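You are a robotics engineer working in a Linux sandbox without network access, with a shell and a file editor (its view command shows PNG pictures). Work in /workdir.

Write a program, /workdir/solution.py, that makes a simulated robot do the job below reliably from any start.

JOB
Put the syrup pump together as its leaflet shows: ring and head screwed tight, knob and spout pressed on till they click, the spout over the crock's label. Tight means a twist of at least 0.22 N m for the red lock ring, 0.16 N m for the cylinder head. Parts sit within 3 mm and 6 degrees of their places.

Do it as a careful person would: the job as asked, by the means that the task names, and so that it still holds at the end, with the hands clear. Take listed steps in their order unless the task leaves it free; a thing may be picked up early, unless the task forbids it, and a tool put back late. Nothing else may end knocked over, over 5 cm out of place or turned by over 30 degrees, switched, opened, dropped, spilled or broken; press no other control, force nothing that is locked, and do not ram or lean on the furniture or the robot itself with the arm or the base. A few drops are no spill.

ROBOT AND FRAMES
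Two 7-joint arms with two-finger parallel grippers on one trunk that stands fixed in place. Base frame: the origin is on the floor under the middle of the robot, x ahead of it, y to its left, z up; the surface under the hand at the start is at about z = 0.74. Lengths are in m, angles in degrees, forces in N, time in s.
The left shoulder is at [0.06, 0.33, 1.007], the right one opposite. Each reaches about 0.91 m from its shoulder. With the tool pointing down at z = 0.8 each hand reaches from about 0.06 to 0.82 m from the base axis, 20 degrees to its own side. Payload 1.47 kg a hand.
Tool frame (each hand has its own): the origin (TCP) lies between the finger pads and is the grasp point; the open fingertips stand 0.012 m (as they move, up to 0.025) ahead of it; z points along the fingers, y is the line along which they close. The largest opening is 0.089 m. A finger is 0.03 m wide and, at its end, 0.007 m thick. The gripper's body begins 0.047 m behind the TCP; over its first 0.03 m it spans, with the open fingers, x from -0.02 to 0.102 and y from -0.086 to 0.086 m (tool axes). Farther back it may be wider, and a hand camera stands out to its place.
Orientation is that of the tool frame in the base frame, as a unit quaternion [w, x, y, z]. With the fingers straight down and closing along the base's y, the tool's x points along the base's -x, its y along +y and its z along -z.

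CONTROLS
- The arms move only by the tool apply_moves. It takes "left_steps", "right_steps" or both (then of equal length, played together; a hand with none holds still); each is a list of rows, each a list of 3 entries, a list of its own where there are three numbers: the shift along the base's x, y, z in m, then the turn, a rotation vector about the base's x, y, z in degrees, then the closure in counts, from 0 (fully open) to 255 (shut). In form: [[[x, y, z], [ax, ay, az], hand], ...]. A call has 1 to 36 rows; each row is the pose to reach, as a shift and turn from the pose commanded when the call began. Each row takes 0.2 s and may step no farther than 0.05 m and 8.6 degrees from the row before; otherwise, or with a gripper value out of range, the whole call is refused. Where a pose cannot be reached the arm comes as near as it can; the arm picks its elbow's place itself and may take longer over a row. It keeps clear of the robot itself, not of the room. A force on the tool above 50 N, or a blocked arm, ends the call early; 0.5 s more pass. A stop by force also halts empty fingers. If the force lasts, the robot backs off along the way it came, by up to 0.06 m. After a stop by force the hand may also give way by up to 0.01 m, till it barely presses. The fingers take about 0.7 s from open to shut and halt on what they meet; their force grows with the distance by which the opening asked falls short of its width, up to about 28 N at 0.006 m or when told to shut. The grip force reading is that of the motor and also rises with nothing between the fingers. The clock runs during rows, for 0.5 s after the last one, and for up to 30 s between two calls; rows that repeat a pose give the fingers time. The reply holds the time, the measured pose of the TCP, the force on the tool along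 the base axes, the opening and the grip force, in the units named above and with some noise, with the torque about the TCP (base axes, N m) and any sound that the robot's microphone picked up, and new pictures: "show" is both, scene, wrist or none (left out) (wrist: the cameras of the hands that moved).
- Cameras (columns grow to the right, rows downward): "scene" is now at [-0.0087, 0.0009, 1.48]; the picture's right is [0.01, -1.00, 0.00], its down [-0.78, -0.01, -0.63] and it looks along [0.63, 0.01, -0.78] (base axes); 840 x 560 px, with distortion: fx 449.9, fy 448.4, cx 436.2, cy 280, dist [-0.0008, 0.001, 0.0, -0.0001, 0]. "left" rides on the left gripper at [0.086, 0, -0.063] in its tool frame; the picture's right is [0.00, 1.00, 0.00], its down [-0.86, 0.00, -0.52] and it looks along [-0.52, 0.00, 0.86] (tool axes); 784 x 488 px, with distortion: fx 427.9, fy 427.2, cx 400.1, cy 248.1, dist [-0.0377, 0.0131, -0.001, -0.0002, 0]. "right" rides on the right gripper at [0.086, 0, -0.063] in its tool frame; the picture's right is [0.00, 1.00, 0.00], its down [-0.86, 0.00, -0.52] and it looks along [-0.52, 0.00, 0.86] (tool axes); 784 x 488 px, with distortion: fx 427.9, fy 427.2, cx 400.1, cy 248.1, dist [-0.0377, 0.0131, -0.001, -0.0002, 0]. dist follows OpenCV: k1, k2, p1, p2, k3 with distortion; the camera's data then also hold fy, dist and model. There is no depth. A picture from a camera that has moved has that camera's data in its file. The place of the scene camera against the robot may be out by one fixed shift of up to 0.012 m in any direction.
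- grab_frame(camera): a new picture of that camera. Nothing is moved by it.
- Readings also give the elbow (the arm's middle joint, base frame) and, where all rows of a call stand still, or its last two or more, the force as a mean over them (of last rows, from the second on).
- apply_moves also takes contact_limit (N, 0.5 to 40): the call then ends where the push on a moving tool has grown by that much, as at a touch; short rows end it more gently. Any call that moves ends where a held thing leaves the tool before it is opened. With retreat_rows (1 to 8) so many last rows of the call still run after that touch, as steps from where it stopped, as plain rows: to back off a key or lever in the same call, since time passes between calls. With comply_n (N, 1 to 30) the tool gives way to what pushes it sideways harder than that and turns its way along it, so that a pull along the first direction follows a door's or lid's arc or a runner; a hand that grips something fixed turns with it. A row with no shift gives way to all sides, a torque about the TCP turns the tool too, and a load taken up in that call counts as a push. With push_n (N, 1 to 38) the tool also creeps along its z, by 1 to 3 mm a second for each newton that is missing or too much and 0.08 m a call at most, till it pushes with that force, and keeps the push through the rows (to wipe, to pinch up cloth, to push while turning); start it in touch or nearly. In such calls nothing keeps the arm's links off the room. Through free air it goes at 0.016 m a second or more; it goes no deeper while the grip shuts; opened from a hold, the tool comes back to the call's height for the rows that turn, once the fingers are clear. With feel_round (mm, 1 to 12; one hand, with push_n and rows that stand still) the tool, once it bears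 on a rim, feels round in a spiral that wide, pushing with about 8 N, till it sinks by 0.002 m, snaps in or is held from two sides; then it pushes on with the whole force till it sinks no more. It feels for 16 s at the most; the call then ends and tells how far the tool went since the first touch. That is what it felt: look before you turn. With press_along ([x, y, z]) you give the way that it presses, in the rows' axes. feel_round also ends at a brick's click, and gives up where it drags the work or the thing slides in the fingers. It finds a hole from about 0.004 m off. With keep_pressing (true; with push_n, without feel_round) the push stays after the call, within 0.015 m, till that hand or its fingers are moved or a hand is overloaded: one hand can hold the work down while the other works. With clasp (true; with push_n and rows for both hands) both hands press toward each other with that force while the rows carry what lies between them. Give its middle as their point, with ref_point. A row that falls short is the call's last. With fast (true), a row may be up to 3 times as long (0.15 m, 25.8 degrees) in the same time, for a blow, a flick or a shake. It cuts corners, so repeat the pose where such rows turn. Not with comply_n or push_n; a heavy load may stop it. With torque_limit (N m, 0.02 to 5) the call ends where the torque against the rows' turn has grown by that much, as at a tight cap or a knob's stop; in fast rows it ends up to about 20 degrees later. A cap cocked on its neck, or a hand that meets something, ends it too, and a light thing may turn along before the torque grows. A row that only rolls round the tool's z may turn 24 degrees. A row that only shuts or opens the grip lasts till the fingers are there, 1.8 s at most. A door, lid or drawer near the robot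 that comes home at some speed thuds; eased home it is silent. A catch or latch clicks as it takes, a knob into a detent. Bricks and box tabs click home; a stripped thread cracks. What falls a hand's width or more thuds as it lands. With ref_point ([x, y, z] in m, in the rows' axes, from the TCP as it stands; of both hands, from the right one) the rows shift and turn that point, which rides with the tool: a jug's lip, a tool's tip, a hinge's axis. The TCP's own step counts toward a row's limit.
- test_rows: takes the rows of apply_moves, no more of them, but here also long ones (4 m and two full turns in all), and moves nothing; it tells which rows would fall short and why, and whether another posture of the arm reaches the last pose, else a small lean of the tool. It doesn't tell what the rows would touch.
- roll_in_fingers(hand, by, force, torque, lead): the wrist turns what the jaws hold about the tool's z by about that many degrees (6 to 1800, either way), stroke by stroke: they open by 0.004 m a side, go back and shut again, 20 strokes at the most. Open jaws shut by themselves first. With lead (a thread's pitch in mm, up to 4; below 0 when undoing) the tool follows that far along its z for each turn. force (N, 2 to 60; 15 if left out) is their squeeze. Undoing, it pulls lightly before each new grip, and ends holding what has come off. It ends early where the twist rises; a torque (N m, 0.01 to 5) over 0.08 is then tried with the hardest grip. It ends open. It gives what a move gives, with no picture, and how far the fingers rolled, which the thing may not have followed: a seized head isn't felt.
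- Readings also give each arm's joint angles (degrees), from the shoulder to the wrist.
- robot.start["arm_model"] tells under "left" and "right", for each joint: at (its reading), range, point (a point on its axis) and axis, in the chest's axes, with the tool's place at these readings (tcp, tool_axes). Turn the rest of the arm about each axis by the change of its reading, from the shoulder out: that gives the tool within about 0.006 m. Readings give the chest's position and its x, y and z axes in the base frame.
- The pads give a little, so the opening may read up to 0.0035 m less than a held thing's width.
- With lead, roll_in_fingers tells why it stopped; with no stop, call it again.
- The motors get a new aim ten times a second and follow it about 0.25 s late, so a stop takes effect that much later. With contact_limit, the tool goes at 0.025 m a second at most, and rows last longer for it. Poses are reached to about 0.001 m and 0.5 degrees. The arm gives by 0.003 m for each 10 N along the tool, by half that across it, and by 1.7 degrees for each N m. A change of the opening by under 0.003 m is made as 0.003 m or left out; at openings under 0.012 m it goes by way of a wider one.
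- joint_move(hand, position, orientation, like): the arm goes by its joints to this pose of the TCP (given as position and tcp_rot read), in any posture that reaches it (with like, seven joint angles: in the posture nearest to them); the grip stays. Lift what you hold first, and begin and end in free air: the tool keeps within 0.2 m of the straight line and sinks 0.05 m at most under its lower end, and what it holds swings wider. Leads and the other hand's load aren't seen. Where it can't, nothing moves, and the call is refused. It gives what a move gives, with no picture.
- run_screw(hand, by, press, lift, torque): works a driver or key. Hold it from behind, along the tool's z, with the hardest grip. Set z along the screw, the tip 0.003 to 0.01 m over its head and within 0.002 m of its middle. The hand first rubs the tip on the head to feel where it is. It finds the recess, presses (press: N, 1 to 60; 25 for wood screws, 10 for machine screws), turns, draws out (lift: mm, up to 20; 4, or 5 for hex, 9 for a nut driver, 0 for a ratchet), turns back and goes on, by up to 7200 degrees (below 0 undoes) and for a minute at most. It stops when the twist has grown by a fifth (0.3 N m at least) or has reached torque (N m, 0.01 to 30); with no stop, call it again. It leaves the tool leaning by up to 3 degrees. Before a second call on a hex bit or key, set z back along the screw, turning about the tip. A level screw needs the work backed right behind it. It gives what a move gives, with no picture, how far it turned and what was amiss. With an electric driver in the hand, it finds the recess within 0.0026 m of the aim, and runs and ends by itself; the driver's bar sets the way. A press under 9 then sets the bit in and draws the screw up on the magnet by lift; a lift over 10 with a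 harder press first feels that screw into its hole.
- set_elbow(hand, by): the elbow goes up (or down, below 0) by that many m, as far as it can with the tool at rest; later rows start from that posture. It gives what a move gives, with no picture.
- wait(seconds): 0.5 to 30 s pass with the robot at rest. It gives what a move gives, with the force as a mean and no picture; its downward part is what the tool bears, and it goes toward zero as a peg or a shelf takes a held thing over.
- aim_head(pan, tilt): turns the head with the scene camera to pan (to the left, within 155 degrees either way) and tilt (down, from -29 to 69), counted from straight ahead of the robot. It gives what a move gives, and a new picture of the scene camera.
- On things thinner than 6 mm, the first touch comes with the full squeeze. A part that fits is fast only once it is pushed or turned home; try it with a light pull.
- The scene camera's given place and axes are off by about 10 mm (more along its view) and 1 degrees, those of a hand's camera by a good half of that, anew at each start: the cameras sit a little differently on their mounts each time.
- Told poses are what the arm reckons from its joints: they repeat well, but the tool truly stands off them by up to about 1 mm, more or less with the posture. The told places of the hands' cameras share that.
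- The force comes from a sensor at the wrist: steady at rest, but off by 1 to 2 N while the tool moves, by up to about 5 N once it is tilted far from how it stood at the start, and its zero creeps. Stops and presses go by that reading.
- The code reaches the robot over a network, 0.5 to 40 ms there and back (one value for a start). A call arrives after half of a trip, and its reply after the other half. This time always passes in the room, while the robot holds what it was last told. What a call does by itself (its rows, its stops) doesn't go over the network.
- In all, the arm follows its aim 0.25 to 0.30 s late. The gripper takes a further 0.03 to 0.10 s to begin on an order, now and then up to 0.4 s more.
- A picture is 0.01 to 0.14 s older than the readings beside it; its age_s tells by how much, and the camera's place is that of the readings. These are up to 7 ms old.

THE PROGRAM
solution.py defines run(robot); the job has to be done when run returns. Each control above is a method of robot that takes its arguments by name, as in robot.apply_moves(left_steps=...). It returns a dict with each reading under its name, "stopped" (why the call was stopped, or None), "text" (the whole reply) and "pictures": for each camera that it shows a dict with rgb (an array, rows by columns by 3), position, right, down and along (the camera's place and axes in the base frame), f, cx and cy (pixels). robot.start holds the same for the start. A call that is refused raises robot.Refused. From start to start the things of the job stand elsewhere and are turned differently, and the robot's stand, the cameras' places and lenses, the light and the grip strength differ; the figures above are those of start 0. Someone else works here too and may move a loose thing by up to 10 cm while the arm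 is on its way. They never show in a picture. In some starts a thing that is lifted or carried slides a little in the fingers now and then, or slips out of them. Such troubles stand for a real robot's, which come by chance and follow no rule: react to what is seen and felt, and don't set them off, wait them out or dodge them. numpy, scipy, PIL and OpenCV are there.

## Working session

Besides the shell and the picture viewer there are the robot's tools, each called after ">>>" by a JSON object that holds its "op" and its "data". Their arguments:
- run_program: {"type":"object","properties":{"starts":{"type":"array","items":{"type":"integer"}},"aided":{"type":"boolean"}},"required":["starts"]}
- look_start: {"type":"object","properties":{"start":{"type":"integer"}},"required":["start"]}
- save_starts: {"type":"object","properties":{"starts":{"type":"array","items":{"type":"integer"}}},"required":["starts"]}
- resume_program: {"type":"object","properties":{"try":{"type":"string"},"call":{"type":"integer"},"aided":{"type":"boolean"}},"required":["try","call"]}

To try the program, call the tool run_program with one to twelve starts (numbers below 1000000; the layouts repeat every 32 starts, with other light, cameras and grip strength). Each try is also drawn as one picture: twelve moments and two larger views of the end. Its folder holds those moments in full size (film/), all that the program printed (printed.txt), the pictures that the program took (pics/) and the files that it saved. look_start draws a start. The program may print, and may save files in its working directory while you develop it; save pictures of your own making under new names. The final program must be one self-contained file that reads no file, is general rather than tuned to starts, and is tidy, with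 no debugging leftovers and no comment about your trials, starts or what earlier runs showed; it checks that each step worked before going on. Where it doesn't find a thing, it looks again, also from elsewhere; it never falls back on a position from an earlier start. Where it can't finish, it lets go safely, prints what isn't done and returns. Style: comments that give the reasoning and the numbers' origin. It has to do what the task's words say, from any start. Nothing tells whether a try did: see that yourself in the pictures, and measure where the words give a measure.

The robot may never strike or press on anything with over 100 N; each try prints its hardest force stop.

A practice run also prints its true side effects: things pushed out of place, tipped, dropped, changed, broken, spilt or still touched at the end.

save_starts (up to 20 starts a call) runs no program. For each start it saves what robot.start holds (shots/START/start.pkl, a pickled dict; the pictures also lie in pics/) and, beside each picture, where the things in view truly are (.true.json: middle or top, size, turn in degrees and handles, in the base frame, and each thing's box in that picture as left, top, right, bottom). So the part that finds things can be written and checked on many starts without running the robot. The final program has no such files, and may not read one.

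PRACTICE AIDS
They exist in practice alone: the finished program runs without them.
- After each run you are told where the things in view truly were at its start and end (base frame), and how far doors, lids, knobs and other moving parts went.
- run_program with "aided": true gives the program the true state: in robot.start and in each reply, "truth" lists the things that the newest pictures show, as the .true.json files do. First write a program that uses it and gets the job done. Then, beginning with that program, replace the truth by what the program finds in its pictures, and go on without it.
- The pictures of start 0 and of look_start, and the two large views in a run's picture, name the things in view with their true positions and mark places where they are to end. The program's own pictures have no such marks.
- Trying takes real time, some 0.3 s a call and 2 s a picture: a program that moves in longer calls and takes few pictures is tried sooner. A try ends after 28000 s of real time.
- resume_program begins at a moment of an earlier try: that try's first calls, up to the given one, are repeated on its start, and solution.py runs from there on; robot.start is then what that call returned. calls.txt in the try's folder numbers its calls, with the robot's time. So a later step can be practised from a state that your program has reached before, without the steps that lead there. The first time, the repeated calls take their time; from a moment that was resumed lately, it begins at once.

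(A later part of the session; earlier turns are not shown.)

```bash
cd /workdir && cat src/55_arm.py src/60_grasp.py
```

```text
class Link:
    """The robot, with its latest readings and a count of the clicks that it has heard."""

    def __init__(self, robot):
        self.robot, self.readings, self.clicks = robot, dict(robot.start), 0

    def call(self, control, **arguments):
        try:
            reply = getattr(self.robot, control)(**arguments)
        except self.robot.Refused as refusal:
            raise Trouble(f'{control} was refused: {refusal}') from refusal
        self.readings.update(reply)
        self.clicks += any(sound in str(reply.get('heard')) for sound in ('snap', 'click'))
        return reply


class Arm:
    """One arm with its hand and camera, and the part that it holds."""

    def __init__(self, link, side, bench):
        self.link, self.side, self.bench = link, side, bench
        start = link.readings
        chest = pose(np.transpose(start['chest axes']), start['chest position'])
        self.chain = Chain(start['arm_model'][side], chest)
        self.sign = np.sign(self.chain.shoulder[1])
        self.parking = pose(turn(Z, -60 * self.sign) @ DOWN, [0.3, 0.5 * self.sign, 1.08])
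        self.told = inverse(self.tool) @ told_camera(start['pictures'][side])
        self.camera, self.grey = CAMERA, np.ones(3)  # as they are found to be
        self.opening = WIDEST  # as asked for
        self.held, self.hold = None, None  # a part, and its pose in the tool's frame

    def read(self, name):
        return np.array(self.link.readings[f'{self.side}_{name}'])

    @property
    def tool(self):
        rotation = Rotation.from_quat(self.read('tcp_rot'), scalar_first=True)
        return pose(rotation.as_matrix(), self.read('position'))

    @property
    def bulk(self):
        """Points on the hand and on what it holds, in the tool's frame."""
        points = hand_points(round(self.read('width') / MM))
        if self.held:
            skin = self.held.shape.skin
            points = np.vstack([points, carry(self.hold, skin[::len(skin) // 800 + 1])])
        return points

    def effort(self, frames, relief):
        """A cost for each tool pose: low in an easy posture, infinite where there is none."""
        slack, costs = self.chain.slack(frames), np.full(len(frames), np.inf)
        within = slack > 4 * MM
        if not within.any():
            return costs
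        joints, reached = self.chain.solve(frames[within])
        elbow, wrist = np.moveaxis(self.chain.forward(joints)[1][:, [3, 5]], 1, 0)
        # The forearm is about 0.1 m thick.
        forearm = np.linspace(wrist, elbow, 12, axis=1)[:, :, None] + 0.05 * (Ball.CIRCLE[::4] - Z)
        shortfalls = [(0.05 - slack[within]) / 0.022, (abs(joints[:, 6]) - 115) / 30,
                      (20 - self.chain.room(joints)) / 10, abs(joints[:, 4]) / 120,
                      (0.3 - norm(wrist[:, :2])) / 0.04]  # the last: near the trunk
        costs[within] = (np.sum(np.maximum(shortfalls, 0) ** 2, 0) + np.where(reached, 0, np.inf)
                         + relief.crowding(forearm.reshape(len(joints), -1, 3)))
        return costs

    def strain(self, frames):
        """The cost of tool poses for the arm and for the hand as it is now."""
        relief, flat = self.bench.relief(self.held), frames.reshape(-1, 4, 4)
        costs = self.effort(flat, relief) + relief.crowding(carry(raised(flat, -10), self.bulk))
        return costs.reshape(frames.shape[:-2])

    def act(self, control, **arguments):
        """Runs a control that moves. Gives whether a limit that was asked for ended it."""
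        stopped = self.link.call(control, **arguments)['stopped'] or ''
        if self.held and ('left the tool' in stopped or self.read('width') < 3 * MM):
            self.held.pose, self.held = None, None
            raise Trouble('it slipped out of the fingers')
        if stopped and 'asked' not in stopped and 'on nothing' not in stopped:
            raise Trouble(stopped)
        return 'asked' in stopped

    def follow(self, frames, **options):
        """Moves through tool poses, a row for each. Gives whether a limit ended that.

        Rows count from the measured pose, so that errors don't add up, and there are few enough
        in a call that it turns by less than half a turn.
        """
        closure = int(np.clip(255 * (1 - self.opening / WIDEST), 0, 255))
        for some in np.array_split(frames, (len(frames) + 19) // 20):
            shifts, turns = (some - self.tool)[:, :3, 3], swing(self.tool, some)
            rows = [[*row, closure] for row in zip(shifts.tolist(), turns.tolist())]
            if self.act('apply_moves', **{f'{self.side}_steps': rows}, **options):
                return True
        return False

    def move(self, goal, step=25, **options):
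        """Moves straight to a tool pose, by so many mm a row."""
        return self.follow(line(self.tool, goal, step * MM), **options)

    def stay(self, rows, **options):
        self.follow(np.array([self.tool] * rows), **options)

    def grip(self, opening):
        self.opening = opening
        self.stay(1)

    def touches(self, goal, limit=3, step=3):
        """Moves slowly toward a tool pose, and gives whether something stopped it. The force
        reading wavers on the move, so a stop only counts when a second try gets no farther.
        """
        reached = None
        while self.move(goal, step, contact_limit=limit):
            if reached is not None and near(self.tool, reached, 1.5 * MM, 1):
                return True
            reached, step = self.tool, min(step, 1.5)
        return False

    def settle(self, goal, point):
        """Comes down to a tool pose so that a point of the tool's frame is just in its place.

        The arm ignores aims that change by under a millimetre, so the corrections ride on small
        steps down. Each takes out only a share of the error, as some of that is chance.
        """
        self.move(raised(goal, 4), 10)
        for height in (2, 0):
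            error = carry(raised(goal, height), point) - carry(self.tool, point)
            self.move(shifted(self.tool, error * [0.6, 0.6, 1]))

    def push(self, force):
        """Presses down with a force, which stays until the hand eases off."""
        self.stay(8, push_n=force, press_along=[0, 0, -1])

    def ease(self, free):
        """Lifts the aim until the force reads as in free air. The arm gives 0.8 mm a newton."""
        for _ in range(5):
            load = (self.read('contact_force') - free)[2]
            if load < 2:
                break
            self.move(raised(self.tool, 0.7 * load), 8)

    def rise(self, frame, height):
        """The way straight up from a tool pose, drawn in where the arm's reach gets short."""
        lifts = np.linspace(0, max(height - frame[2, 3], 0), int(abs(height - frame[2, 3]) / 0.02) + 2)
        way = shifted(frame, np.outer(np.unique(lifts), Z))
        inward = unit((self.chain.shoulder - carry(frame, -0.25 * Z)) * [1, 1, 0])
        short = np.maximum(min(self.chain.slack(frame), 0.02) - self.chain.slack(way), 0)
        return shifted(way, np.outer(1.3 * short, inward))

    def go(self, goal):
        """Travels to a tool pose in free air, as low as is clear of what stands in the way.

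        A short way is made by rows. A long one is made by the joints, which also unwinds the
        wrist and brings the arm back into its easy posture.
        """
        relief, bulk = self.bench.relief(self.held), self.bulk
        for height in (TABLE, *np.arange(0.86, 1.17, 0.05)):
            up, down = self.rise(self.tool, height), self.rise(goal, height)[::-1]
            first = self.chain.solve(up[-1:], self.read('joint angles'))[0][0]
            last = self.chain.solve(down[:1])[0][0]
            short = np.all(abs(last - first) < [25, 25, 25, 35, 50, 35, 125])
            across = (np.vstack([up[-1:], line(up[-1], down[0], 10 * MM)]) if short
                      else raised(self.chain.forward(np.linspace(first, last, 50))[0], -40))
            crowding = relief.crowding(carry(across, bulk))
            if crowding.max() < 0.5 + (max(crowding[[0, -1]]) if short else 0):
                break
        if len(up) > 1:
            self.follow(up[1:])
        if short:
            self.move(down[0])
        else:
            orientation = Rotation.from_matrix(down[0, :3, :3]).as_quat(scalar_first=True)
            self.act('joint_move', hand=self.side, position=down[0, :3, 3].tolist(),
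                     orientation=orientation.tolist(), like=last.tolist())
        if len(down) > 1:
            self.follow(down[1:])
        if not near(self.tool, goal, 8 * MM, 4):
            raise Trouble("the arm didn't get there")

    def withdraw(self):
        """Draws the fingers back from round a part, and lifts them clear."""
        self.move(self.tool @ pose(place=-35 * MM * Z), 10)
        self.follow(self.rise(self.tool, self.tool[2, 3] + 30 * MM))

    def release(self):
        part, self.held = self.held, None
        self.grip((part.grip.width + GAPE) * MM)
        self.withdraw()

    def park(self):
        if not near(self.tool, self.parking, 0.02, 10):
            self.go(self.parking)

    def shoot(self):
        """A picture and the opening in it. A picture is a little old, so the arm rests first."""
        self.act('wait', seconds=0.5)
        picture = self.link.call('grab_frame', camera=self.side)['pictures'][self.side]
        return picture, float(self.read('width'))

    def view(self, picture, opening):
        tool = told_camera(picture) @ inverse(self.told)
        return View(picture, tool @ self.camera, tool, opening, self.grey)

    def look(self):
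        return self.view(*self.shoot())

    def past_load(self, views):
        """The views with the held part blanked out."""
        if not self.held:
            return views
        return [masked([view], [(self.held.shape, view.tool @ self.hold)], 8)[0] for view in views]

    def look_from(self, eye, target):
        """A view of a target from a place, or from as near to it as the camera can be brought."""
        higher, nearer = np.mgrid[0:0.11:0.05, 0:0.25:0.06].reshape(2, -1, 1)
        eyes = eye + higher * unit(eye - target) + nearer * unit((self.chain.shoulder - eye) * [1, 1, 0])
        cameras = np.array([pose(turn_onto(Z, target - place), place) for place in eyes])
        frames = cameras[:, None] @ pose(turn(Z, np.arange(0, 360, 30))) @ inverse(CAMERA)
        costs = (self.strain(frames) + 15 * higher + 80 * nearer + ((180 - lean(frames)) / 40) ** 2
                 + norm(swing(self.tool, frames.reshape(-1, 4, 4))).reshape(len(eyes), -1) / 150)
        self.go(cheapest(frames, costs))
        return self.look()

    def look_closely(self, frame, point):
        """Two views of a point from behind the tool pose that is going to work there.

        The arm's errors change with its posture, so the views differ from that pose by little
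        more than a roll of the wrist. A hand that lies low is raised; one with a wide load stands
        aside, so that the camera sees past it.
        """
        aside = max(carry(self.hold, self.held.shape.skin)[:, 0].max() - 0.02, 0) if self.held else 0
        upright = turn_vector(turn_onto(frame[:3, 2], -Z))
        rolls = pose(turn(Z, np.arange(-80, 81, 20)))
        options = list(product((0, 0.4, 0.8), (0.08, 0.11, 0.15, 0.2)))
        frames = np.array([turned(frame, turn(upright, share), point) @ rolls
                           @ pose(place=[-aside, 0, -back]) for share, back in options])
        sweeps = sliding_window_view(self.strain(frames), 5, axis=1).max(-1)
        costs = sweeps + (np.array(options) @ [3, 15])[:, None] + [0.6, 0.2, 0, 0.2, 0.6]
        views = []
        ends = cheapest(np.stack([frames[:, :5], frames[:, 4:]], 2), costs)
        for end in sorted(ends, key=lambda end: norm(swing(self.tool, end))):
            self.go(end)
            views.append(self.look())
        return views


# ---------------------------------------------------------------------------------------------
# Choosing an arm and a grasp
# ---------------------------------------------------------------------------------------------

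@dataclass
class Plan:
    """How a part gets from one pose to another."""

    cost: float = np.inf
    arm: Arm = None
    start: np.ndarray = None  # a round part's frame is turned to suit the goal
    goal: np.ndarray = None
    grasp: np.ndarray = None  # the tool's pose in the part's frame
    contact: np.ndarray = None  # where the pads hold the part, in its frame

    @property
    def pick(self):
        return self.start @ self.grasp


def grasps(grip, contact, tilt):
    """Ways to lay the pads on a contact, as (cost, tool poses for all spins), the best first.

    The hand is tilted about the line along which it closes; above 0, its camera is on top. The
    contact lies some way in from the pad's lower side edge and from its end, as far as leaves
    the pad's lowest corner above the grip's floor. The pad is 30 mm wide.
    """
    rotations = turn(Z, grip.spins) @ turn(Y, tilt) @ DOWN
    sin, cos = np.sin(np.radians(abs(tilt))), max(np.cos(np.radians(tilt)), 0.01)
    found = []
    for side in (15, 10, 20, 6, 24, 3.5):
        deepest = (contact[2] / MM - grip.floor - side * sin) / cos
        for end in {min(depth, deepest) for depth in (12, 7, 3)} if deepest > 2.8 else ():
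            on_pad = np.array([np.copysign(1, tilt) * (side - 15), 0, -end]) * MM
            on_pad[2] += fingertip(grip.width * MM)
            cost = ((side - 15) / 8) ** 2 + 6 / end
            found.append((cost, pose(rotations, contact - rotations @ on_pad)))
    return sorted(found, key=lambda grasp: grasp[0])


class Planner:
    """Weighs all arms, tilts, spins and places on the pads for one part."""

    TILTS = sorted(range(-60, 121, 15), key=abs)

    def __init__(self, arms, relief, failures):
        self.arms, self.relief, self.failures = arms, relief, failures

    def reaching(self, arm, frames, lift):
        """The cost of coming down onto tool poses; what has failed before costs more."""
        costs = arm.effort(np.vstack([frames, raised(frames, lift)]), self.relief)
        failed = sum(4 * near(frames, frame, 0.03, 25) for by, frame in self.failures if by is arm)
        leaning = ((180 - lean(frames)) / 35) ** 2
        # Fingers that don't stand side by side couldn't come down on both sides of the part.
        askew = np.where(abs(frames[:, 2, 1]) < 0.2, 0, np.inf)
        return costs.reshape(2, -1).max(0) + failed + leaning + askew

    def carrying(self, part, start, goal):
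        """The best plan for taking a part from one pose to another."""
        best, grip = Plan(), part.grip
        hand, gaping = hand_points(grip.width, grip.width + GAPE), hand_points(grip.width + GAPE)
        itself = Relief([(part.shape, start)])
        starts = [start, part.flipped(start, start[:3, 1])][:1 + part.two_ended]
        spins = np.array(grip.spins)
        # A round part may be put down at another spin than it was taken at.
        respin = abs(wrapped(spins[:, None] - spins)) / 400
        respin[respin > 0] += 0 if part.round else np.inf
        # Weight that hangs beside the grip turns a part more easily about the closing line.
        respin += abs(grip.x * np.cos(np.radians(spins))) / 40
        for tilt, frame, (rank, height), arm in product(self.TILTS, starts, enumerate(grip.heights),
                                                        self.arms):
            contact = np.array([grip.x, 0, height]) * MM
            ways = grasps(grip, contact, tilt)
            if not ways or rank / 2 + (tilt / 35) ** 2 + ways[0][0] > best.cost:
                continue
            taking = self.reaching(arm, frame @ ways[0][1], 60)
            if np.isinf(taking).all():
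                continue
            giving = self.reaching(arm, goal @ ways[0][1], part.entry - part.loose + 30)
            for cost, family in ways:
                if rank / 2 + cost + taking.min() + giving.min() >= best.cost:
                    break
                picks, places = frame @ family, goal @ family
                take = taking + self.relief.crowding(carry(picks, hand))
                take[np.isinf(itself.crowding(carry(picks, gaping)))] = np.inf
                give = giving + self.relief.crowding(carry(places, hand))
                if part.torque:  # the hand has to turn to and fro there
                    give = ndimage.maximum_filter1d(give, 5, mode='wrap')
                totals = rank / 2 + cost + take[:, None] + give + respin
                i, j = np.unravel_index(np.argmin(totals), totals.shape)
                if totals[i, j] < best.cost:
                    best = Plan(totals[i, j], arm, picks[i] @ inverse(family[j]), goal, family[j],
                                contact)
        return best

    def bearing(self, grip, frame):
        """The best plan for laying the fingers on a part that is on the pump."""
        best, contact = Plan(), grip.heights[0] * MM * Z
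        hand = hand_points(grip.width, grip.width + GAPE)
        for tilt, arm in product(self.TILTS, self.arms):
            for cost, family in grasps(grip, contact, tilt)[:1]:
                totals = (cost + self.reaching(arm, frame @ family, 40)
                          + self.relief.crowding(carry(frame @ family, hand)))
                if totals.min() < best.cost:
                    best = Plan(totals.min(), arm, frame, frame, cheapest(family, totals), contact)
        return best
```

```bash
cd /workdir && cat src/70_job.py; cat dev/hook.py dev/mk.sh
```

```text
# ---------------------------------------------------------------------------------------------
# The job
# ---------------------------------------------------------------------------------------------

PITCH = 2  # mm for each turn, of both threads
# Where a part is tried next if it doesn't go in: two rings, finer than its play of about 2 mm.
SPIRAL = MM * np.vstack([0 * X, 1.8 * turn(Z, [0, 180, 60, 240, 120, 300]) @ X,
                         3.6 * turn(Z, np.arange(0, 360, 36)) @ X])


def lettering(view, crock, others):
    """How strongly light and dark alternate along the middle of the crock's +x wall.

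    The wall is glossy and mirrors the table, so the label is told by its letters, not its colour.
    Gives None if the view doesn't show that place.
    """
    points = carry(crock, np.mgrid[85.5:86, -25:25:0.5, 38:66].T[:, :, 0] * MM)
    seen = view.sees(points.reshape(-1, 3), others).reshape(points.shape[:2])
    light = np.log(sample(view.rgb, view.project(points)).mean(2) + 10)
    fine, broad = (ndimage.gaussian_filter(light, (1, width)) for width in (1, 6))
    return np.mean(abs(fine - broad)[seen]) if seen.mean() > 0.3 else None


class Job:
    def __init__(self, robot):
        self.link, self.bench = Link(robot), Bench()
        self.arms = [Arm(self.link, side, self.bench) for side in ('left', 'right')]
        self.arm = self.arms[0]  # the one at work; the other is parked
        self.crock = self.bench.crock
        self.plan = None  # the last one
        self.failures = []  # (arm, tool pose) of the plans that didn't work for this part

    def use(self, arm):
        self.arms[arm is self.arms[0]].park()
        self.arm = arm
        return arm

    def spotter(self, place):
        """The arm that looks at a place: the one with a load, else the nearer one."""
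        if self.arm.held:
            return self.arm
        return self.use(min(self.arms, key=lambda arm: norm(arm.chain.shoulder - place)
                            - 0.1 * (arm is self.arm)))

    # Finding things

    def survey(self):
        """Each hand looks down on its half of the bench from six places. Its fingers stand at
        three openings in these pictures, which so tell as well where its camera truly sits.
        """
        groups = []
        stations = [(0.38, 0.41), (0.68, 0.41), (0.68, 0.19), (0.68, -0.03), (0.38, -0.03),
                    (0.38, 0.19)]
        for arm in map(self.use, self.arms):
            shots = []
            for (x, y), opening in zip(stations, [0.019, 0.054, WIDEST, 0.019, 0.054, WIDEST]):
                eye = np.array([x, y * arm.sign, 1.16])
                ahead = turn_onto(-Z, [max(0.52 - x, 0), 0, TABLE - eye[2]])
                rotation = ahead @ turn(Z, 90 * arm.sign) @ turn(Y, 31) @ DOWN
                arm.go(pose(rotation, eye - rotation @ CAMERA[:3, 3]))
                arm.grip(opening)
                shots.append(arm.shoot())
            arm.camera, _ = camera_in_tool(shots)
            # Most of what the pictures show is grey table.
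            pixels = np.vstack([picture['rgb'][::8, ::8].reshape(-1, 3) for picture, _ in shots])
            arm.grey = np.median((pixels + 1.0) / (pixels.mean(1, keepdims=True) + 1), 0)
            groups.append([arm.view(*shot) for shot in shots])
        for thing in self.bench.things:
            frame, match = self.bench.find(thing, groups, (0.2, -0.5), (0.95, 0.58))
            if match > LIKELY:
                self.bench.put(thing, frame)
        self.bench.strangers = strange_heights(sum(groups, []), self.bench.standing())

    def search_for(self, thing, hint):
        """Looks for a thing anew: round a hint first, and from there all over the bench."""
        spots = [np.array([x, y, TABLE]) for x in (0.35, 0.58, 0.81) for y in (-0.3, 0.03, 0.36)]
        hint = np.r_[hint[:2], TABLE]
        thing.pose, best = None, (None, 0)
        for spot in [hint] + sorted(spots, key=lambda spot: norm(spot - hint)):
            arm = self.spotter(spot)
            if not arm.held:
                arm.grip(WIDEST)
            eyes = spot + 0.36 * Z + 0.1 * turn(Z, [60, 180, 300]) @ X
            views = arm.past_load([arm.look_from(eye, spot) for eye in eyes])
            found = self.bench.find(thing, [views], spot - 0.2, spot + 0.2)
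            best = max(best, found, key=lambda one: one[1])
            if best[1] > (SURE + LIKELY) / 2:
                break
        if best[1] < LIKELY:
            raise Trouble(f'the {thing.name} is nowhere to be seen')
        self.bench.put(thing, best[0])

    def locate(self, thing, views):
        """Measures a thing in close views. Gives whether they showed it; if they didn't, it is
        looked for anew.
        """
        middle = thing.middle
        frame, match = thing.measure(thing.pose, views, 6)
        for span in (0.03, 0.13):
            if match < SURE:
                found = self.bench.find(thing, [views], middle - span, middle + span)
                frame, match = found if found[1] > 1.1 * match else (frame, match)
        facing = heading(thing.pose)
        if match > LIKELY:
            self.bench.put(thing, frame)
        else:
            self.search_for(thing, middle)
        # The crock's ends differ only by the label, which stays on the side where it was.
        if thing is self.crock and abs(wrapped(heading(thing.pose) - facing)) > 90:
            thing.pose = thing.pose @ pose(turn(Z, 180))
        return match > LIKELY

    @staticmethod
    def check_still(thing, views):
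        """A last look, as someone may have moved the thing while the hand came."""
        if fit(thing.shape, thing.pose, views, (0.5, 0.5, 0.5, 1, 1, 1), 2)[1] < LIKELY / 2:
            raise Trouble(f'the {thing.name} is no longer where it was')

    def find_label(self):
        """Turns the crock's frame so that its x axis points to the label."""
        crock = self.crock
        if crock.pose is None:
            self.search_for(crock, np.array([0.55, 0]))
        for aside in (0, 0.1, -0.1):
            if crock.pose[0, 0] > 0:
                crock.pose = crock.flipped(crock.pose, Z)
            wall, eye = carry(crock.pose, [[0.085, 0, 0.05], [0.24, aside, 0.26]])
            view = self.spotter(wall).look_from(eye, wall)
            if self.locate(crock, [view]):
                score = lettering(view, crock.pose, self.bench.standing())
                if score is not None:
                    crock.pose = crock.pose if score > 0.06 else crock.flipped(crock.pose, Z)
                    return
        raise Trouble("the crock's near end is hidden")

    # Taking a part and putting it down

    def make_plan(self, part):
        """Plans a part's way onto the pump, or, if no one grasp will do, to a better place on the
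        table. Gives whether it is the first.
        """
        relief = self.bench.relief(part)
        planner = Planner(self.arms, relief, self.failures)
        seat = self.crock.pose @ part.seat(part.home if part.torque else part.loose)
        self.plan = planner.carrying(part, part.pose, seat)
        if self.plan.cost < np.inf:
            return True
        spot = relief.free_spot(part.shape.reach + 0.04)
        for yaw, rest in product([0] if part.round else range(0, 360, 45), part.rests[:1]):
            stop = pose(turn(Z, yaw) @ turn(X, rest)) @ pose(place=-part.shape.middle)
            stop = shifted(stop, spot - carry(stop, part.shape.skin)[:, 2].min() * Z)
            if planner.carrying(part, stop, seat).cost < np.inf:
                self.plan = planner.carrying(part, part.pose, stop)
                if self.plan.cost < np.inf:
                    return False
        part.pose = None
        raise Trouble('no hand can get at it')

    def take(self, part):
        """Picks a part up. Gives whether it is held so that it can go onto the pump."""
        if part.pose is None:
            self.search_for(part, self.arm.tool[:3, 3])
        self.make_plan(part)
        for _ in range(4):
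            before, arm = self.plan, self.use(self.plan.arm)
            arm.grip(WIDEST)
            views = arm.look_closely(before.pick, carry(before.start, before.contact))
            shown = self.locate(part, views)
            direct = self.make_plan(part)
            if shown and self.plan.arm is arm and near(self.plan.pick, before.pick, 0.03, 100):
                break
        else:
            raise Trouble("its place couldn't be made out")
        plan = self.plan
        arm.grip((part.grip.width + GAPE) * MM)
        top = carry(part.pose, part.shape.skin)[:, 2].max()
        arm.go(shifted(plan.pick, (top + 0.025 - carry(plan.pick, arm.bulk)[:, 2].min()) * Z))
        if arm.touches(plan.pick, step=4) and not near(arm.tool, plan.pick, 2.5 * MM, 3):
            raise Trouble('the fingers came down on something')
        view = arm.look()
        self.check_still(part, [view])
        arm.grip(0)
        if abs(arm.read('width') / MM - part.grip.width) > 3.5:
            raise Trouble("the fingers didn't close on it as they should")
        # The pads centre the part and square it up; only errors along their faces stay.
        contact = carry(inverse(view.tool) @ plan.start, plan.contact) * [1, 0, 1]
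        rotation = turn(swing(inverse(plan.grasp), inverse(view.tool) @ plan.start) * Y, 1)
        arm.held = part
        arm.hold = pose(rotation @ plan.grasp[:3, :3].T, contact) @ pose(place=-plan.contact)
        arm.move(raised(arm.tool, 35), 5)
        return direct

    def set_down(self, frame):
        """Puts the held part on the bench."""
        arm, part = self.arm, self.arm.held
        tool = frame @ inverse(arm.hold)
        arm.go(raised(tool, 35))
        arm.touches(raised(tool, -3))
        part.pose = frame
        arm.release()

    def let_go(self):
        """After a trouble: puts a held part back where it was, and frees the fingers."""
        if self.arm.held:
            self.set_down(self.plan.start)
        elif self.arm.tool[2, 3] < TALLEST:
            if not self.arm.opening:
                self.arm.grip(self.arm.read('width') + GAPE * MM)
            self.arm.withdraw()

    # Putting a part on the pump

    def check_hold(self, views):
        """Measures the held part in the fingers. The camera sees it from one side only, so what
        was known before the grip is kept for a small part, unless it has clearly slid.
        """
        arm, part = self.arm, self.arm.held
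        views, up = [view.from_tool() for view in views], arm.hold[:3, 2]
        slack = (0.7, 4, 2 * (part is not self.bench.cover) + 0.3, 3, 0.2, 3)
        axes = np.c_[np.cross(Y, up), Y, up]
        kept = fit(part.shape, arm.hold, views, [0.05] * 6, 0.5)
        slid = fit(part.shape, arm.hold, views, slack, 8, axes=axes, pivot=self.plan.contact)
        if slid[1] > kept[1] + 0.12 * part.round:
            arm.hold = slid[0]

    def opening_for(self, part, views):
        """The pose in which a part enters, from a fit of just the piece that takes it."""
        seat = self.crock.pose @ part.seat(part.entry)
        if part is self.bench.body:
            return seat
        # The plunger's rod can lean; the pump body only has play in the crock.
        on_rod = part.entry > MOUTH + 10
        host = self.bench.plunger if on_rod else self.bench.body
        guess = self.crock.pose @ host.seat(self.bench.levels[host])
        pivot = carry(inverse(guess), seat[:3, 3])
        slack = (1.5, 1.5, 0.02, 2, 2, 1) if on_rod else (0.02, 0.02, 1, 2, 2, 1)
        frame, match = fit(host.shape, guess, views, slack, 4,
                           [(self.bench.pump(host), self.crock.pose)], pivot=pivot)
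        if match < LIKELY:
            return seat
        facing = heading(frame if part is self.bench.cover else seat)
        return pose(turn(Z, facing), [*carry(frame, pivot)[:2], seat[2, 3]])

    def put_on(self, part):
        arm = self.arm
        for _ in range(3):
            seat = self.crock.pose @ part.seat(part.entry)
            views = arm.look_closely(seat @ inverse(arm.hold), seat[:3, 3])
            if (self.locate(self.crock, arm.past_load(views))
                    and near(self.crock.pose @ part.seat(part.entry), seat, 0.03, 20)):
                break
        else:
            raise Trouble("the crock's place couldn't be made out")
        self.check_hold(views)
        entry = self.opening_for(part, arm.past_load(views))
        arm.go(raised(entry @ inverse(arm.hold), 25))
        arm.touches(raised(entry @ inverse(arm.hold), 10))
        view = arm.look()
        self.check_hold([view])
        self.check_still(self.crock, arm.past_load([view]))
        if part is self.bench.body:
            self.ease_into_crock(entry)
        elif part.entry > part.loose:
            entry = self.feel_into(part, entry)
        # A rod may lean, so the way down ends over the middle of what is below.
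        end = raised(entry, part.loose - part.entry) @ inverse(arm.hold)
        if part.entry == part.loose:
            arm.settle(raised(end, 3), arm.hold[:3, 3])
        if part.drops:
            arm.touches(end)
        else:
            arm.touches(raised(end, -15 if part.push else -6), 15 if part.push else 5)
        short = (arm.tool - end)[2, 3] / MM
        if short > 4 and not part.push:
            raise Trouble(f'it stuck {short:.0f} mm short of its seat')
        self.bench.mount(part, part.home if part.drops else part.loose + short * (short > 3))

    def feel_into(self, part, entry):
        """Lowers the held part into its opening, trying round about if it lands on the rim."""
        arm = self.arm
        for offset in SPIRAL:
            tool = shifted(entry, offset) @ inverse(arm.hold)
            arm.settle(raised(tool, 4), arm.hold[:3, 3])
            arm.touches(raised(tool, -14 if part.push else -9), 9 if part.push else 3, 1.5)
            if arm.tool[2, 3] < tool[2, 3] - 4.5 * MM:
                return shifted(entry, offset)
            arm.move(raised(tool, 6), 5)
        raise Trouble("it doesn't go in")

    def ease_into_crock(self, entry):
        """The body has 2 mm of play and the rim no lead-in: so one end goes in first, tilted and
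        well clear of its wall, and slides up to that wall before the other end comes down.
        """
        arm, end = self.arm, BODY.low[0] * X
        for aside, yaw in ((0, 0), (2, 0), (-2, 0), (0, 1.2), (0, -1.2), (2, -1.2), (-2, 1.2)):
            above, inside, at_wall, level = (
                entry @ pose(turn(Z, yaw) @ turn(Y, -tilt), end + np.array([x, aside, z]) * MM)
                @ pose(place=-end) @ inverse(arm.hold)
                for x, z, tilt in ((8, 6, 7), (8, -8, 7), (-3, -8, 7), (-2, -12, 0)))
            arm.settle(above, carry(arm.hold, end))
            if not arm.touches(inside, 4):
                arm.move(at_wall, 3)
                if not arm.touches(level, 5, 1):
                    return
            arm.move(raised(arm.tool, 20), 5)
        raise Trouble("it doesn't go into the crock")

    # Fastening a part

    def reach_for(self, part, grip):
        """Brings the fingers onto a part that is on the pump, and shuts them."""
        for _ in range(3):
            frame = self.crock.pose @ part.seat(self.bench.levels[part])
            others = self.bench.standing(self.crock) + [(self.bench.pump(part), self.crock.pose)]
            planner = Planner(self.arms, Relief(others, self.bench.strangers), self.failures)
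            self.plan = planner.bearing(grip, frame)
            if self.plan.cost == np.inf:
                raise Trouble('no hand can get at it')
            arm = self.use(self.plan.arm)
            arm.grip(WIDEST)
            seen = self.confirm(part, arm.look_closely(self.plan.pick, frame[:3, 3]))
            if near(seen, frame, 0.03, 20):
                break
        tool = seen @ self.plan.grasp
        arm.grip((grip.width + GAPE) * MM * (grip.width > 0))
        arm.go(raised(tool, 45))
        arm.touches(tool)
        arm.grip(0)
        if not near(arm.tool, tool, 8 * MM, 4) or abs(arm.read('width') / MM - grip.width) > 3.5:
            raise Trouble("the fingers didn't get onto it")

    def press(self, part, clicks):
        """Presses a push fit home, no harder than it takes."""
        self.reach_for(part, part.push)
        arm, free = self.arm, self.arm.read('contact_force')
        for force in (20, 26, 32, 38):
            arm.push(force)
            if self.link.clicks > clicks:
                break
        arm.ease(free)
        self.let_go()
        if part.clicks and self.link.clicks == clicks:
            raise Trouble("it didn't click")

    def screw(self, part):
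        """Runs a ring down its thread in strokes about the thread's axis, and tightens it."""
        if not self.arm.held:
            self.reach_for(part, part.grip)
            self.arm.hold = inverse(self.plan.grasp)
        arm, self.arm.held = self.arm, None
        seat, axis = arm.tool, carry(arm.tool, arm.hold[:3, 3])

        def stroke(angles, wound):
            return raised(turned(seat, turn(Z, angles), axis), -PITCH * np.minimum(wound / 360, 3))

        # The strokes span the angles at which the hand is clear and the arm's posture stays alike.
        angles = np.arange(-240, 241, 8)
        frames = stroke(angles, 0)
        relief = Relief(self.bench.standing(self.crock) + [(self.bench.pump(part), self.crock.pose)],
                        self.bench.strangers)
        costs = arm.effort(frames, relief) + relief.crowding(
            carry(raised(frames, -3), hand_points(part.grip.width + GAPE)))
        joints, now = arm.chain.solve(frames)[0], len(angles) // 2
        free = (costs < costs[now] + 3) & np.all(abs(joints - joints[now])[:, :6] < 45, 1)
        runs = ndimage.label(free | (abs(angles) <= 16))[0]
        angles = angles[runs == runs[now]][:35]
        first, last, angle, wound = angles[-1], angles[0], 0, 0
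        while wound < 5 * 360:
            # The thread has three turns. A stop comes late, so the last bit goes slowly.
            way = [angle]
            while way[-1] > last:
                way.append(way[-1] - (8 if wound + angle - way[-1] < 2.6 * 360 else 2.5))
            way = np.array(way)
            snug = arm.follow(stroke(way, wound + angle - way), torque_limit=0.1)
            reached = (swing(seat, arm.tool)[2] - last + 30) % 360 + last - 30
            wound += angle - reached
            angle = min(first, reached + 24) if snug else first
            arm.grip((part.grip.width + GAPE) * MM)
            back = np.linspace(reached, angle, int(abs(angle - reached) / 8) + 2)
            arm.follow(stroke(back, wound))
            arm.grip(0)
            if abs(arm.read('width') / MM - part.grip.width) > 3.5:
                raise Trouble('the fingers lost it')
            if snug and self.tighten(part, axis):
                return self.let_go()
        raise Trouble("it doesn't get tight")

    def tighten(self, part, axis):
        """Twists a snug ring tight, with a good margin. Gives whether the twist was reached.

        By its own weight the crock holds just 0.23 N m, so the hand presses it onto the table.
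        """
        arm, free = self.arm, self.arm.read('contact_force')
        arm.push(float(np.clip(11 + free[2], 5, 17)))
        way = turned(arm.tool, turn(Z, -0.7 * np.arange(1, 21)), axis)
        tight = arm.follow(way, torque_limit=1.6 * part.torque)
        arm.ease(free)
        return tight

    # Checking

    def confirm(self, part, views):
        """Makes sure that views show a part on the pump, and gives its pose there."""
        self.locate(self.crock, views)
        guess = self.crock.pose @ part.seat(self.bench.levels[part])
        frame, match = fit(part.shape, guess, views, (2, 2, 2, 2, 2, 1), 4,
                           [(self.bench.pump(part), self.crock.pose)])
        if match < LIKELY / 2:
            self.bench.mount(part, None)
            raise Trouble("it isn't on the pump")
        return shifted(guess, (frame - guess)[:3, 3] * [1, 1, 0])

    def confirm_inside(self, part):
        """Looks down a tube at the part that was let into it."""
        frame = self.crock.pose @ part.seat(part.home)
        mouth = (self.crock.pose @ part.seat(MOUTH))[:3, 3]
        self.arm.grip(WIDEST)
        view = self.arm.look_from(mouth + 0.17 * Z, mouth)

    def assemble(self, part, clicks):
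        """Does one step of the leaflet, from whatever state an earlier try has left."""
        for _ in range(3):
            if part not in self.bench.levels:
                if self.take(part):
                    self.put_on(part)
                else:
                    self.set_down(self.plan.goal)
        if part not in self.bench.levels:
            raise Trouble("it couldn't be brought within reach")
        if part.torque and self.bench.levels[part] != part.home:
            self.screw(part)
        elif self.arm.held:
            self.arm.release()
        if part.push and self.bench.levels[part] != part.home and self.link.clicks == clicks:
            self.press(part, clicks)
        self.bench.mount(part, part.home)
        if part.drops:
            return self.confirm_inside(part)
        frame = self.crock.pose @ part.seat(part.home)
        self.arm.grip(WIDEST)
        self.confirm(part, self.arm.look_closely(frame @ self.plan.grasp, frame[:3, 3]))

    def persist(self, name, step, *arguments):
        """Tries a step until it works, a few times at most. Gives whether it did."""
        self.failures = []
        for attempt in range(7):
            try:
                if attempt:
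                    self.let_go()
                self.plan = None
                step(*arguments)
                return True
            except Trouble as trouble:
                print(f'{name}: {trouble}')
                if self.plan and self.plan.arm:
                    self.failures.append((self.plan.arm, self.plan.pick))
        return False

    def finish(self):
        for arm in (self.arm, *self.arms):
            arm.park()


def run(robot):
    job = Job(robot)
    left = list(job.bench.parts)
    if job.persist('survey', job.survey) and job.persist('label', job.find_label):
        while left and job.persist(left[0].name, job.assemble, left[0], job.link.clicks):
            del left[0]
    if left:
        job.persist('letting go', job.let_go)
    job.persist('parking', job.finish)
    print('Not done: ' + ', '.join(part.name for part in left) if left else 'The pump is together.')


# ======================= development hook =======================
import pickle as _pk, time as _time, os as _os, sys as _sys, traceback as _tb, json as _json, glob as _glob
np.set_printoptions(suppress=True, linewidth=200, precision=3)
cv2.setNumThreads(1)
_NAME = {'crock':'syrup crock','drying board':'drying board','pump body':'pump body','cover':'crock cover','lock ring':'red lock ring','small ball':'small valve ball','large ball':'large valve ball','spring':'pump spring','plunger':'plunger','cylinder head':'cylinder head','collar':'portion collar','knob':'pump knob','spout':'pump spout'}
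class H: n=0; t=0; truth=[]; out=None; rec=None; old=[]; job=None; stop=None; resume=None; quiet=0; pics=[]
def log(*a):
    print('%d %.0fs/%.0f'%(H.n,H.t,_time.process_time()),*a,file=H.out,flush=True)
def _records(d):
    out=[]
    with open(d+'/rec.pkl','rb') as f:
        while True:
            try: out.append(_pk.load(f))
            except Exception: break
    for side in('left','right'):
        fs=iter(sorted(_glob.glob(d+'/pics/*_%s.png'%side),key=lambda f:int(f.split('/')[-1].split('_')[0]))[1:])
        for k,kw,r in out[1:]:
            if not isinstance(r,str) and side in r['pictures'] and 'file' not in r['pictures'][side]: r['pictures'][side]['file']=next(fs,'')
    return out
def _rgb(r):
    r=dict(r); r['pictures']={k:dict(p,rgb=cv2.imread(p['file'])[:,:,::-1].copy()) if _os.path.exists(p.get('file','')) else p for k,p in r.get('pictures',{}).items()}; return r
def _strip(r,live=True):
    r={k:v for k,v in r.items() if k!='text'}
    r['pictures']={k:{a:b for a,b in p.items() if a!='rgb'} for k,p in (r.get('pictures') or {}).items()}
    return r
class Ended(BaseException): pass
class Rob:
    def __init__(s,robot):
        s.r=robot; s.Refused=robot.Refused
        s.start=H.old[0][2] if H.old else robot.start
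        if H.rec: _pk.dump(('start',{},_strip(s.start)),H.rec)
        s.i=0
    def __getattr__(s,k):
        def f(**kw):
            s.i+=1
            if s.i<len(H.old):
                k0,kw0,r=H.old[s.i]
                if k0!=k: log('DIVERGED',k0,k); raise Ended
                if not isinstance(r,str): r=_rgb(r)
            else:
                try: r=getattr(s.r,k)(**kw)
                except s.Refused as e: r=str(e)
            if isinstance(r,str):
                if H.rec: _pk.dump((k,kw,r),H.rec); H.rec.flush()
                log('REFUSED',k,r); raise s.Refused(r)
            H.n+=1; H.t=r.get('time_s',H.t)
            if H.rec: _pk.dump((k,kw,_strip(r)),H.rec); H.rec.flush()
            if r.get('truth'): H.truth=r['truth']; H.all=r['truth']+[t for t in getattr(H,'all',[]) if not any(t['name']==u['name'] and (t['name']!='portion collar' or norm(np.subtract(t['centre'],u['centre']))<.01) for u in r['truth'])]
            if r.get('stopped') and 'asked' not in r['stopped']: log('   STOP',r['stopped'][:150])
            if r.get('heard'): log('   HEARD',r['heard'])
            for key in r:
                if 'out of reach' in key or 'short' in key: log('   SHORT',key[:60],str(r[key])[:100])
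            return r
        return f
def _vs(thing,frame):
    if frame is None: return 'none'
    sk=carry(frame,thing.shape.skin); c=carry(frame,(CROCK if thing.name=='crock' else thing.shape).middle)
    T=[t for t in getattr(H,'all',[]) if t['name']==_NAME[thing.name]]
    s='%s hd%.1f ln%.1f'%(c,heading(frame),lean(frame))
    if T:
        t=min(T,key=lambda t:norm(c-t['centre'])); s+=' err%s true hd%.0f ln%.0f'%(((c-t['centre'])*1e3).round(1),wrapped(t['yaw']-90),t['tilt'])
    return s
def _after(cls,name,fn):
    old=getattr(cls,name) if cls else globals()[name]
    def new(*a,**k):
        r=old(*a,**k)
        try: fn(r,*a,**k)
        except Ended: raise
        except Exception: log('hook error',_tb.format_exc()[-300:])
        return r
    if cls: setattr(cls,name,new)
    else: globals()[name]=new
def _plan(p):
    if not p.arm: return 'none'
    return '%.1f %s pad%s pick hd%.0f ln%.0f place hd%.0f ln%.0f'%(p.cost,p.arm.side,(carry(inverse(p.grasp),p.contact)*1e3).round(),heading(p.pick),180-lean(p.pick),heading(p.goal@p.grasp),180-lean(p.goal@p.grasp))
def _fit(r,shape,guess,*a,**k):
    who=_sys._getframe(2).f_code.co_name
    if who not in('measure','<listcomp>'): log('    fit',who,'m%.2f'%r[1],swing(guess,r[0]).round(1),((carry(r[0],k.get('pivot',shape.middle))-carry(guess,k.get('pivot',shape.middle)))*1e3).round(1))
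_after(None,'fit',_fit)
_after(None,'camera_in_tool',lambda r,s:log('camera q%.2f'%r[1],swing(CAMERA,r[0]),(r[0]-CAMERA)[:3,3]*1e3))
_after(None,'lettering',lambda r,v,c,o:log('lettering',r,'hd%.0f'%heading(c),v.eye))
_after(Bench,'find',lambda r,b,t,*a:log('  find',t.name,'m%.2f'%r[1],_vs(t,r[0])))
_after(Part,'measure',lambda r,t,*a:_sys._getframe(2).f_code.co_name=='locate' and log('  measure',t.name,'m%.2f'%r[1],_vs(t,r[0])))
_after(Planner,'carrying',lambda r,*a:log('  plan',_plan(r)))
_after(Planner,'bearing',lambda r,*a:log('  bearing',_plan(r)))
_after(Job,'find_label',lambda r,j:log('label',_vs(j.crock,j.crock.pose)))
_after(Job,'take',lambda r,j,p:log('  taken w',j.arm.read('width'),j.arm.read('grip_force')))
_after(Job,'check_hold',lambda r,j,v:log('  hold',_vs(j.arm.held,v[-1].tool@j.arm.hold)))
_after(Arm,'touches',lambda r,a,g,*b,**k:log('    touches',_sys._getframe(2).f_code.co_name,r,((a.tool-g)[:3,3]*1e3).round(1),a.read('contact_force')))
_after(Arm,'push',lambda r,a,f:log('    push',f,a.tool[:3,3].round(4),a.read('contact_force')))
_after(Arm,'follow',lambda r,a,f,**k:'torque_limit' in k and log('    turn',r,len(f),'left %.0f'%swing(a.tool,f[-1])[2],'z%.4f'%a.tool[2,3],a.read('contact_force'),a.read('torque'),'wound',_sys._getframe(2).f_locals.get('wound')))
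_after(Job,'assemble',lambda r,j,p,*c:log('DONE',p.name,_vs(p,j.crock.pose@p.seat(p.home))))
_persist=Job.persist
def _p(j,name,step,*a):
    H.job=j
    if name==H.stop: raise Ended
    def s(*a):
        log('==',name)
        try: return step(*a)
        except Trouble as e: log('TROUBLE',name,e,'@',' '.join('%s:%d'%(f.name,f.lineno) for f in _tb.extract_tb(e.__traceback__) if f.name not in('new','s'))); raise
    return _persist(j,name,s,*a)
Job.persist=_p
_run=run
def run(robot):
    H.out=open('log.txt','w'); H.rec=open('rec.pkl','wb')
    if H.resume:
        H.old=[]; n=-1
        for r in _records('/workdir/'+H.resume[0]):
            if n>=H.resume[1]: break
            H.old.append(r); n+=not isinstance(r[2],str)
    try: _run(Rob(robot))
    except Ended: pass
    except Exception: log('CRASH',_tb.format_exc()); print('CRASH',_tb.format_exc()[-400:])
#!/bin/bash
# mk.sh final | mk.sh dev ["python statements"]
cd /workdir
if [ "$1" = final ]; then cat src/*.py > solution.py; else cat src/*.py dev/hook.py > solution.py; echo "$2" >> solution.py; fi
python -c "
import os; os.chdir('/tmp'); exec(open('/workdir/solution.py').read())"
```

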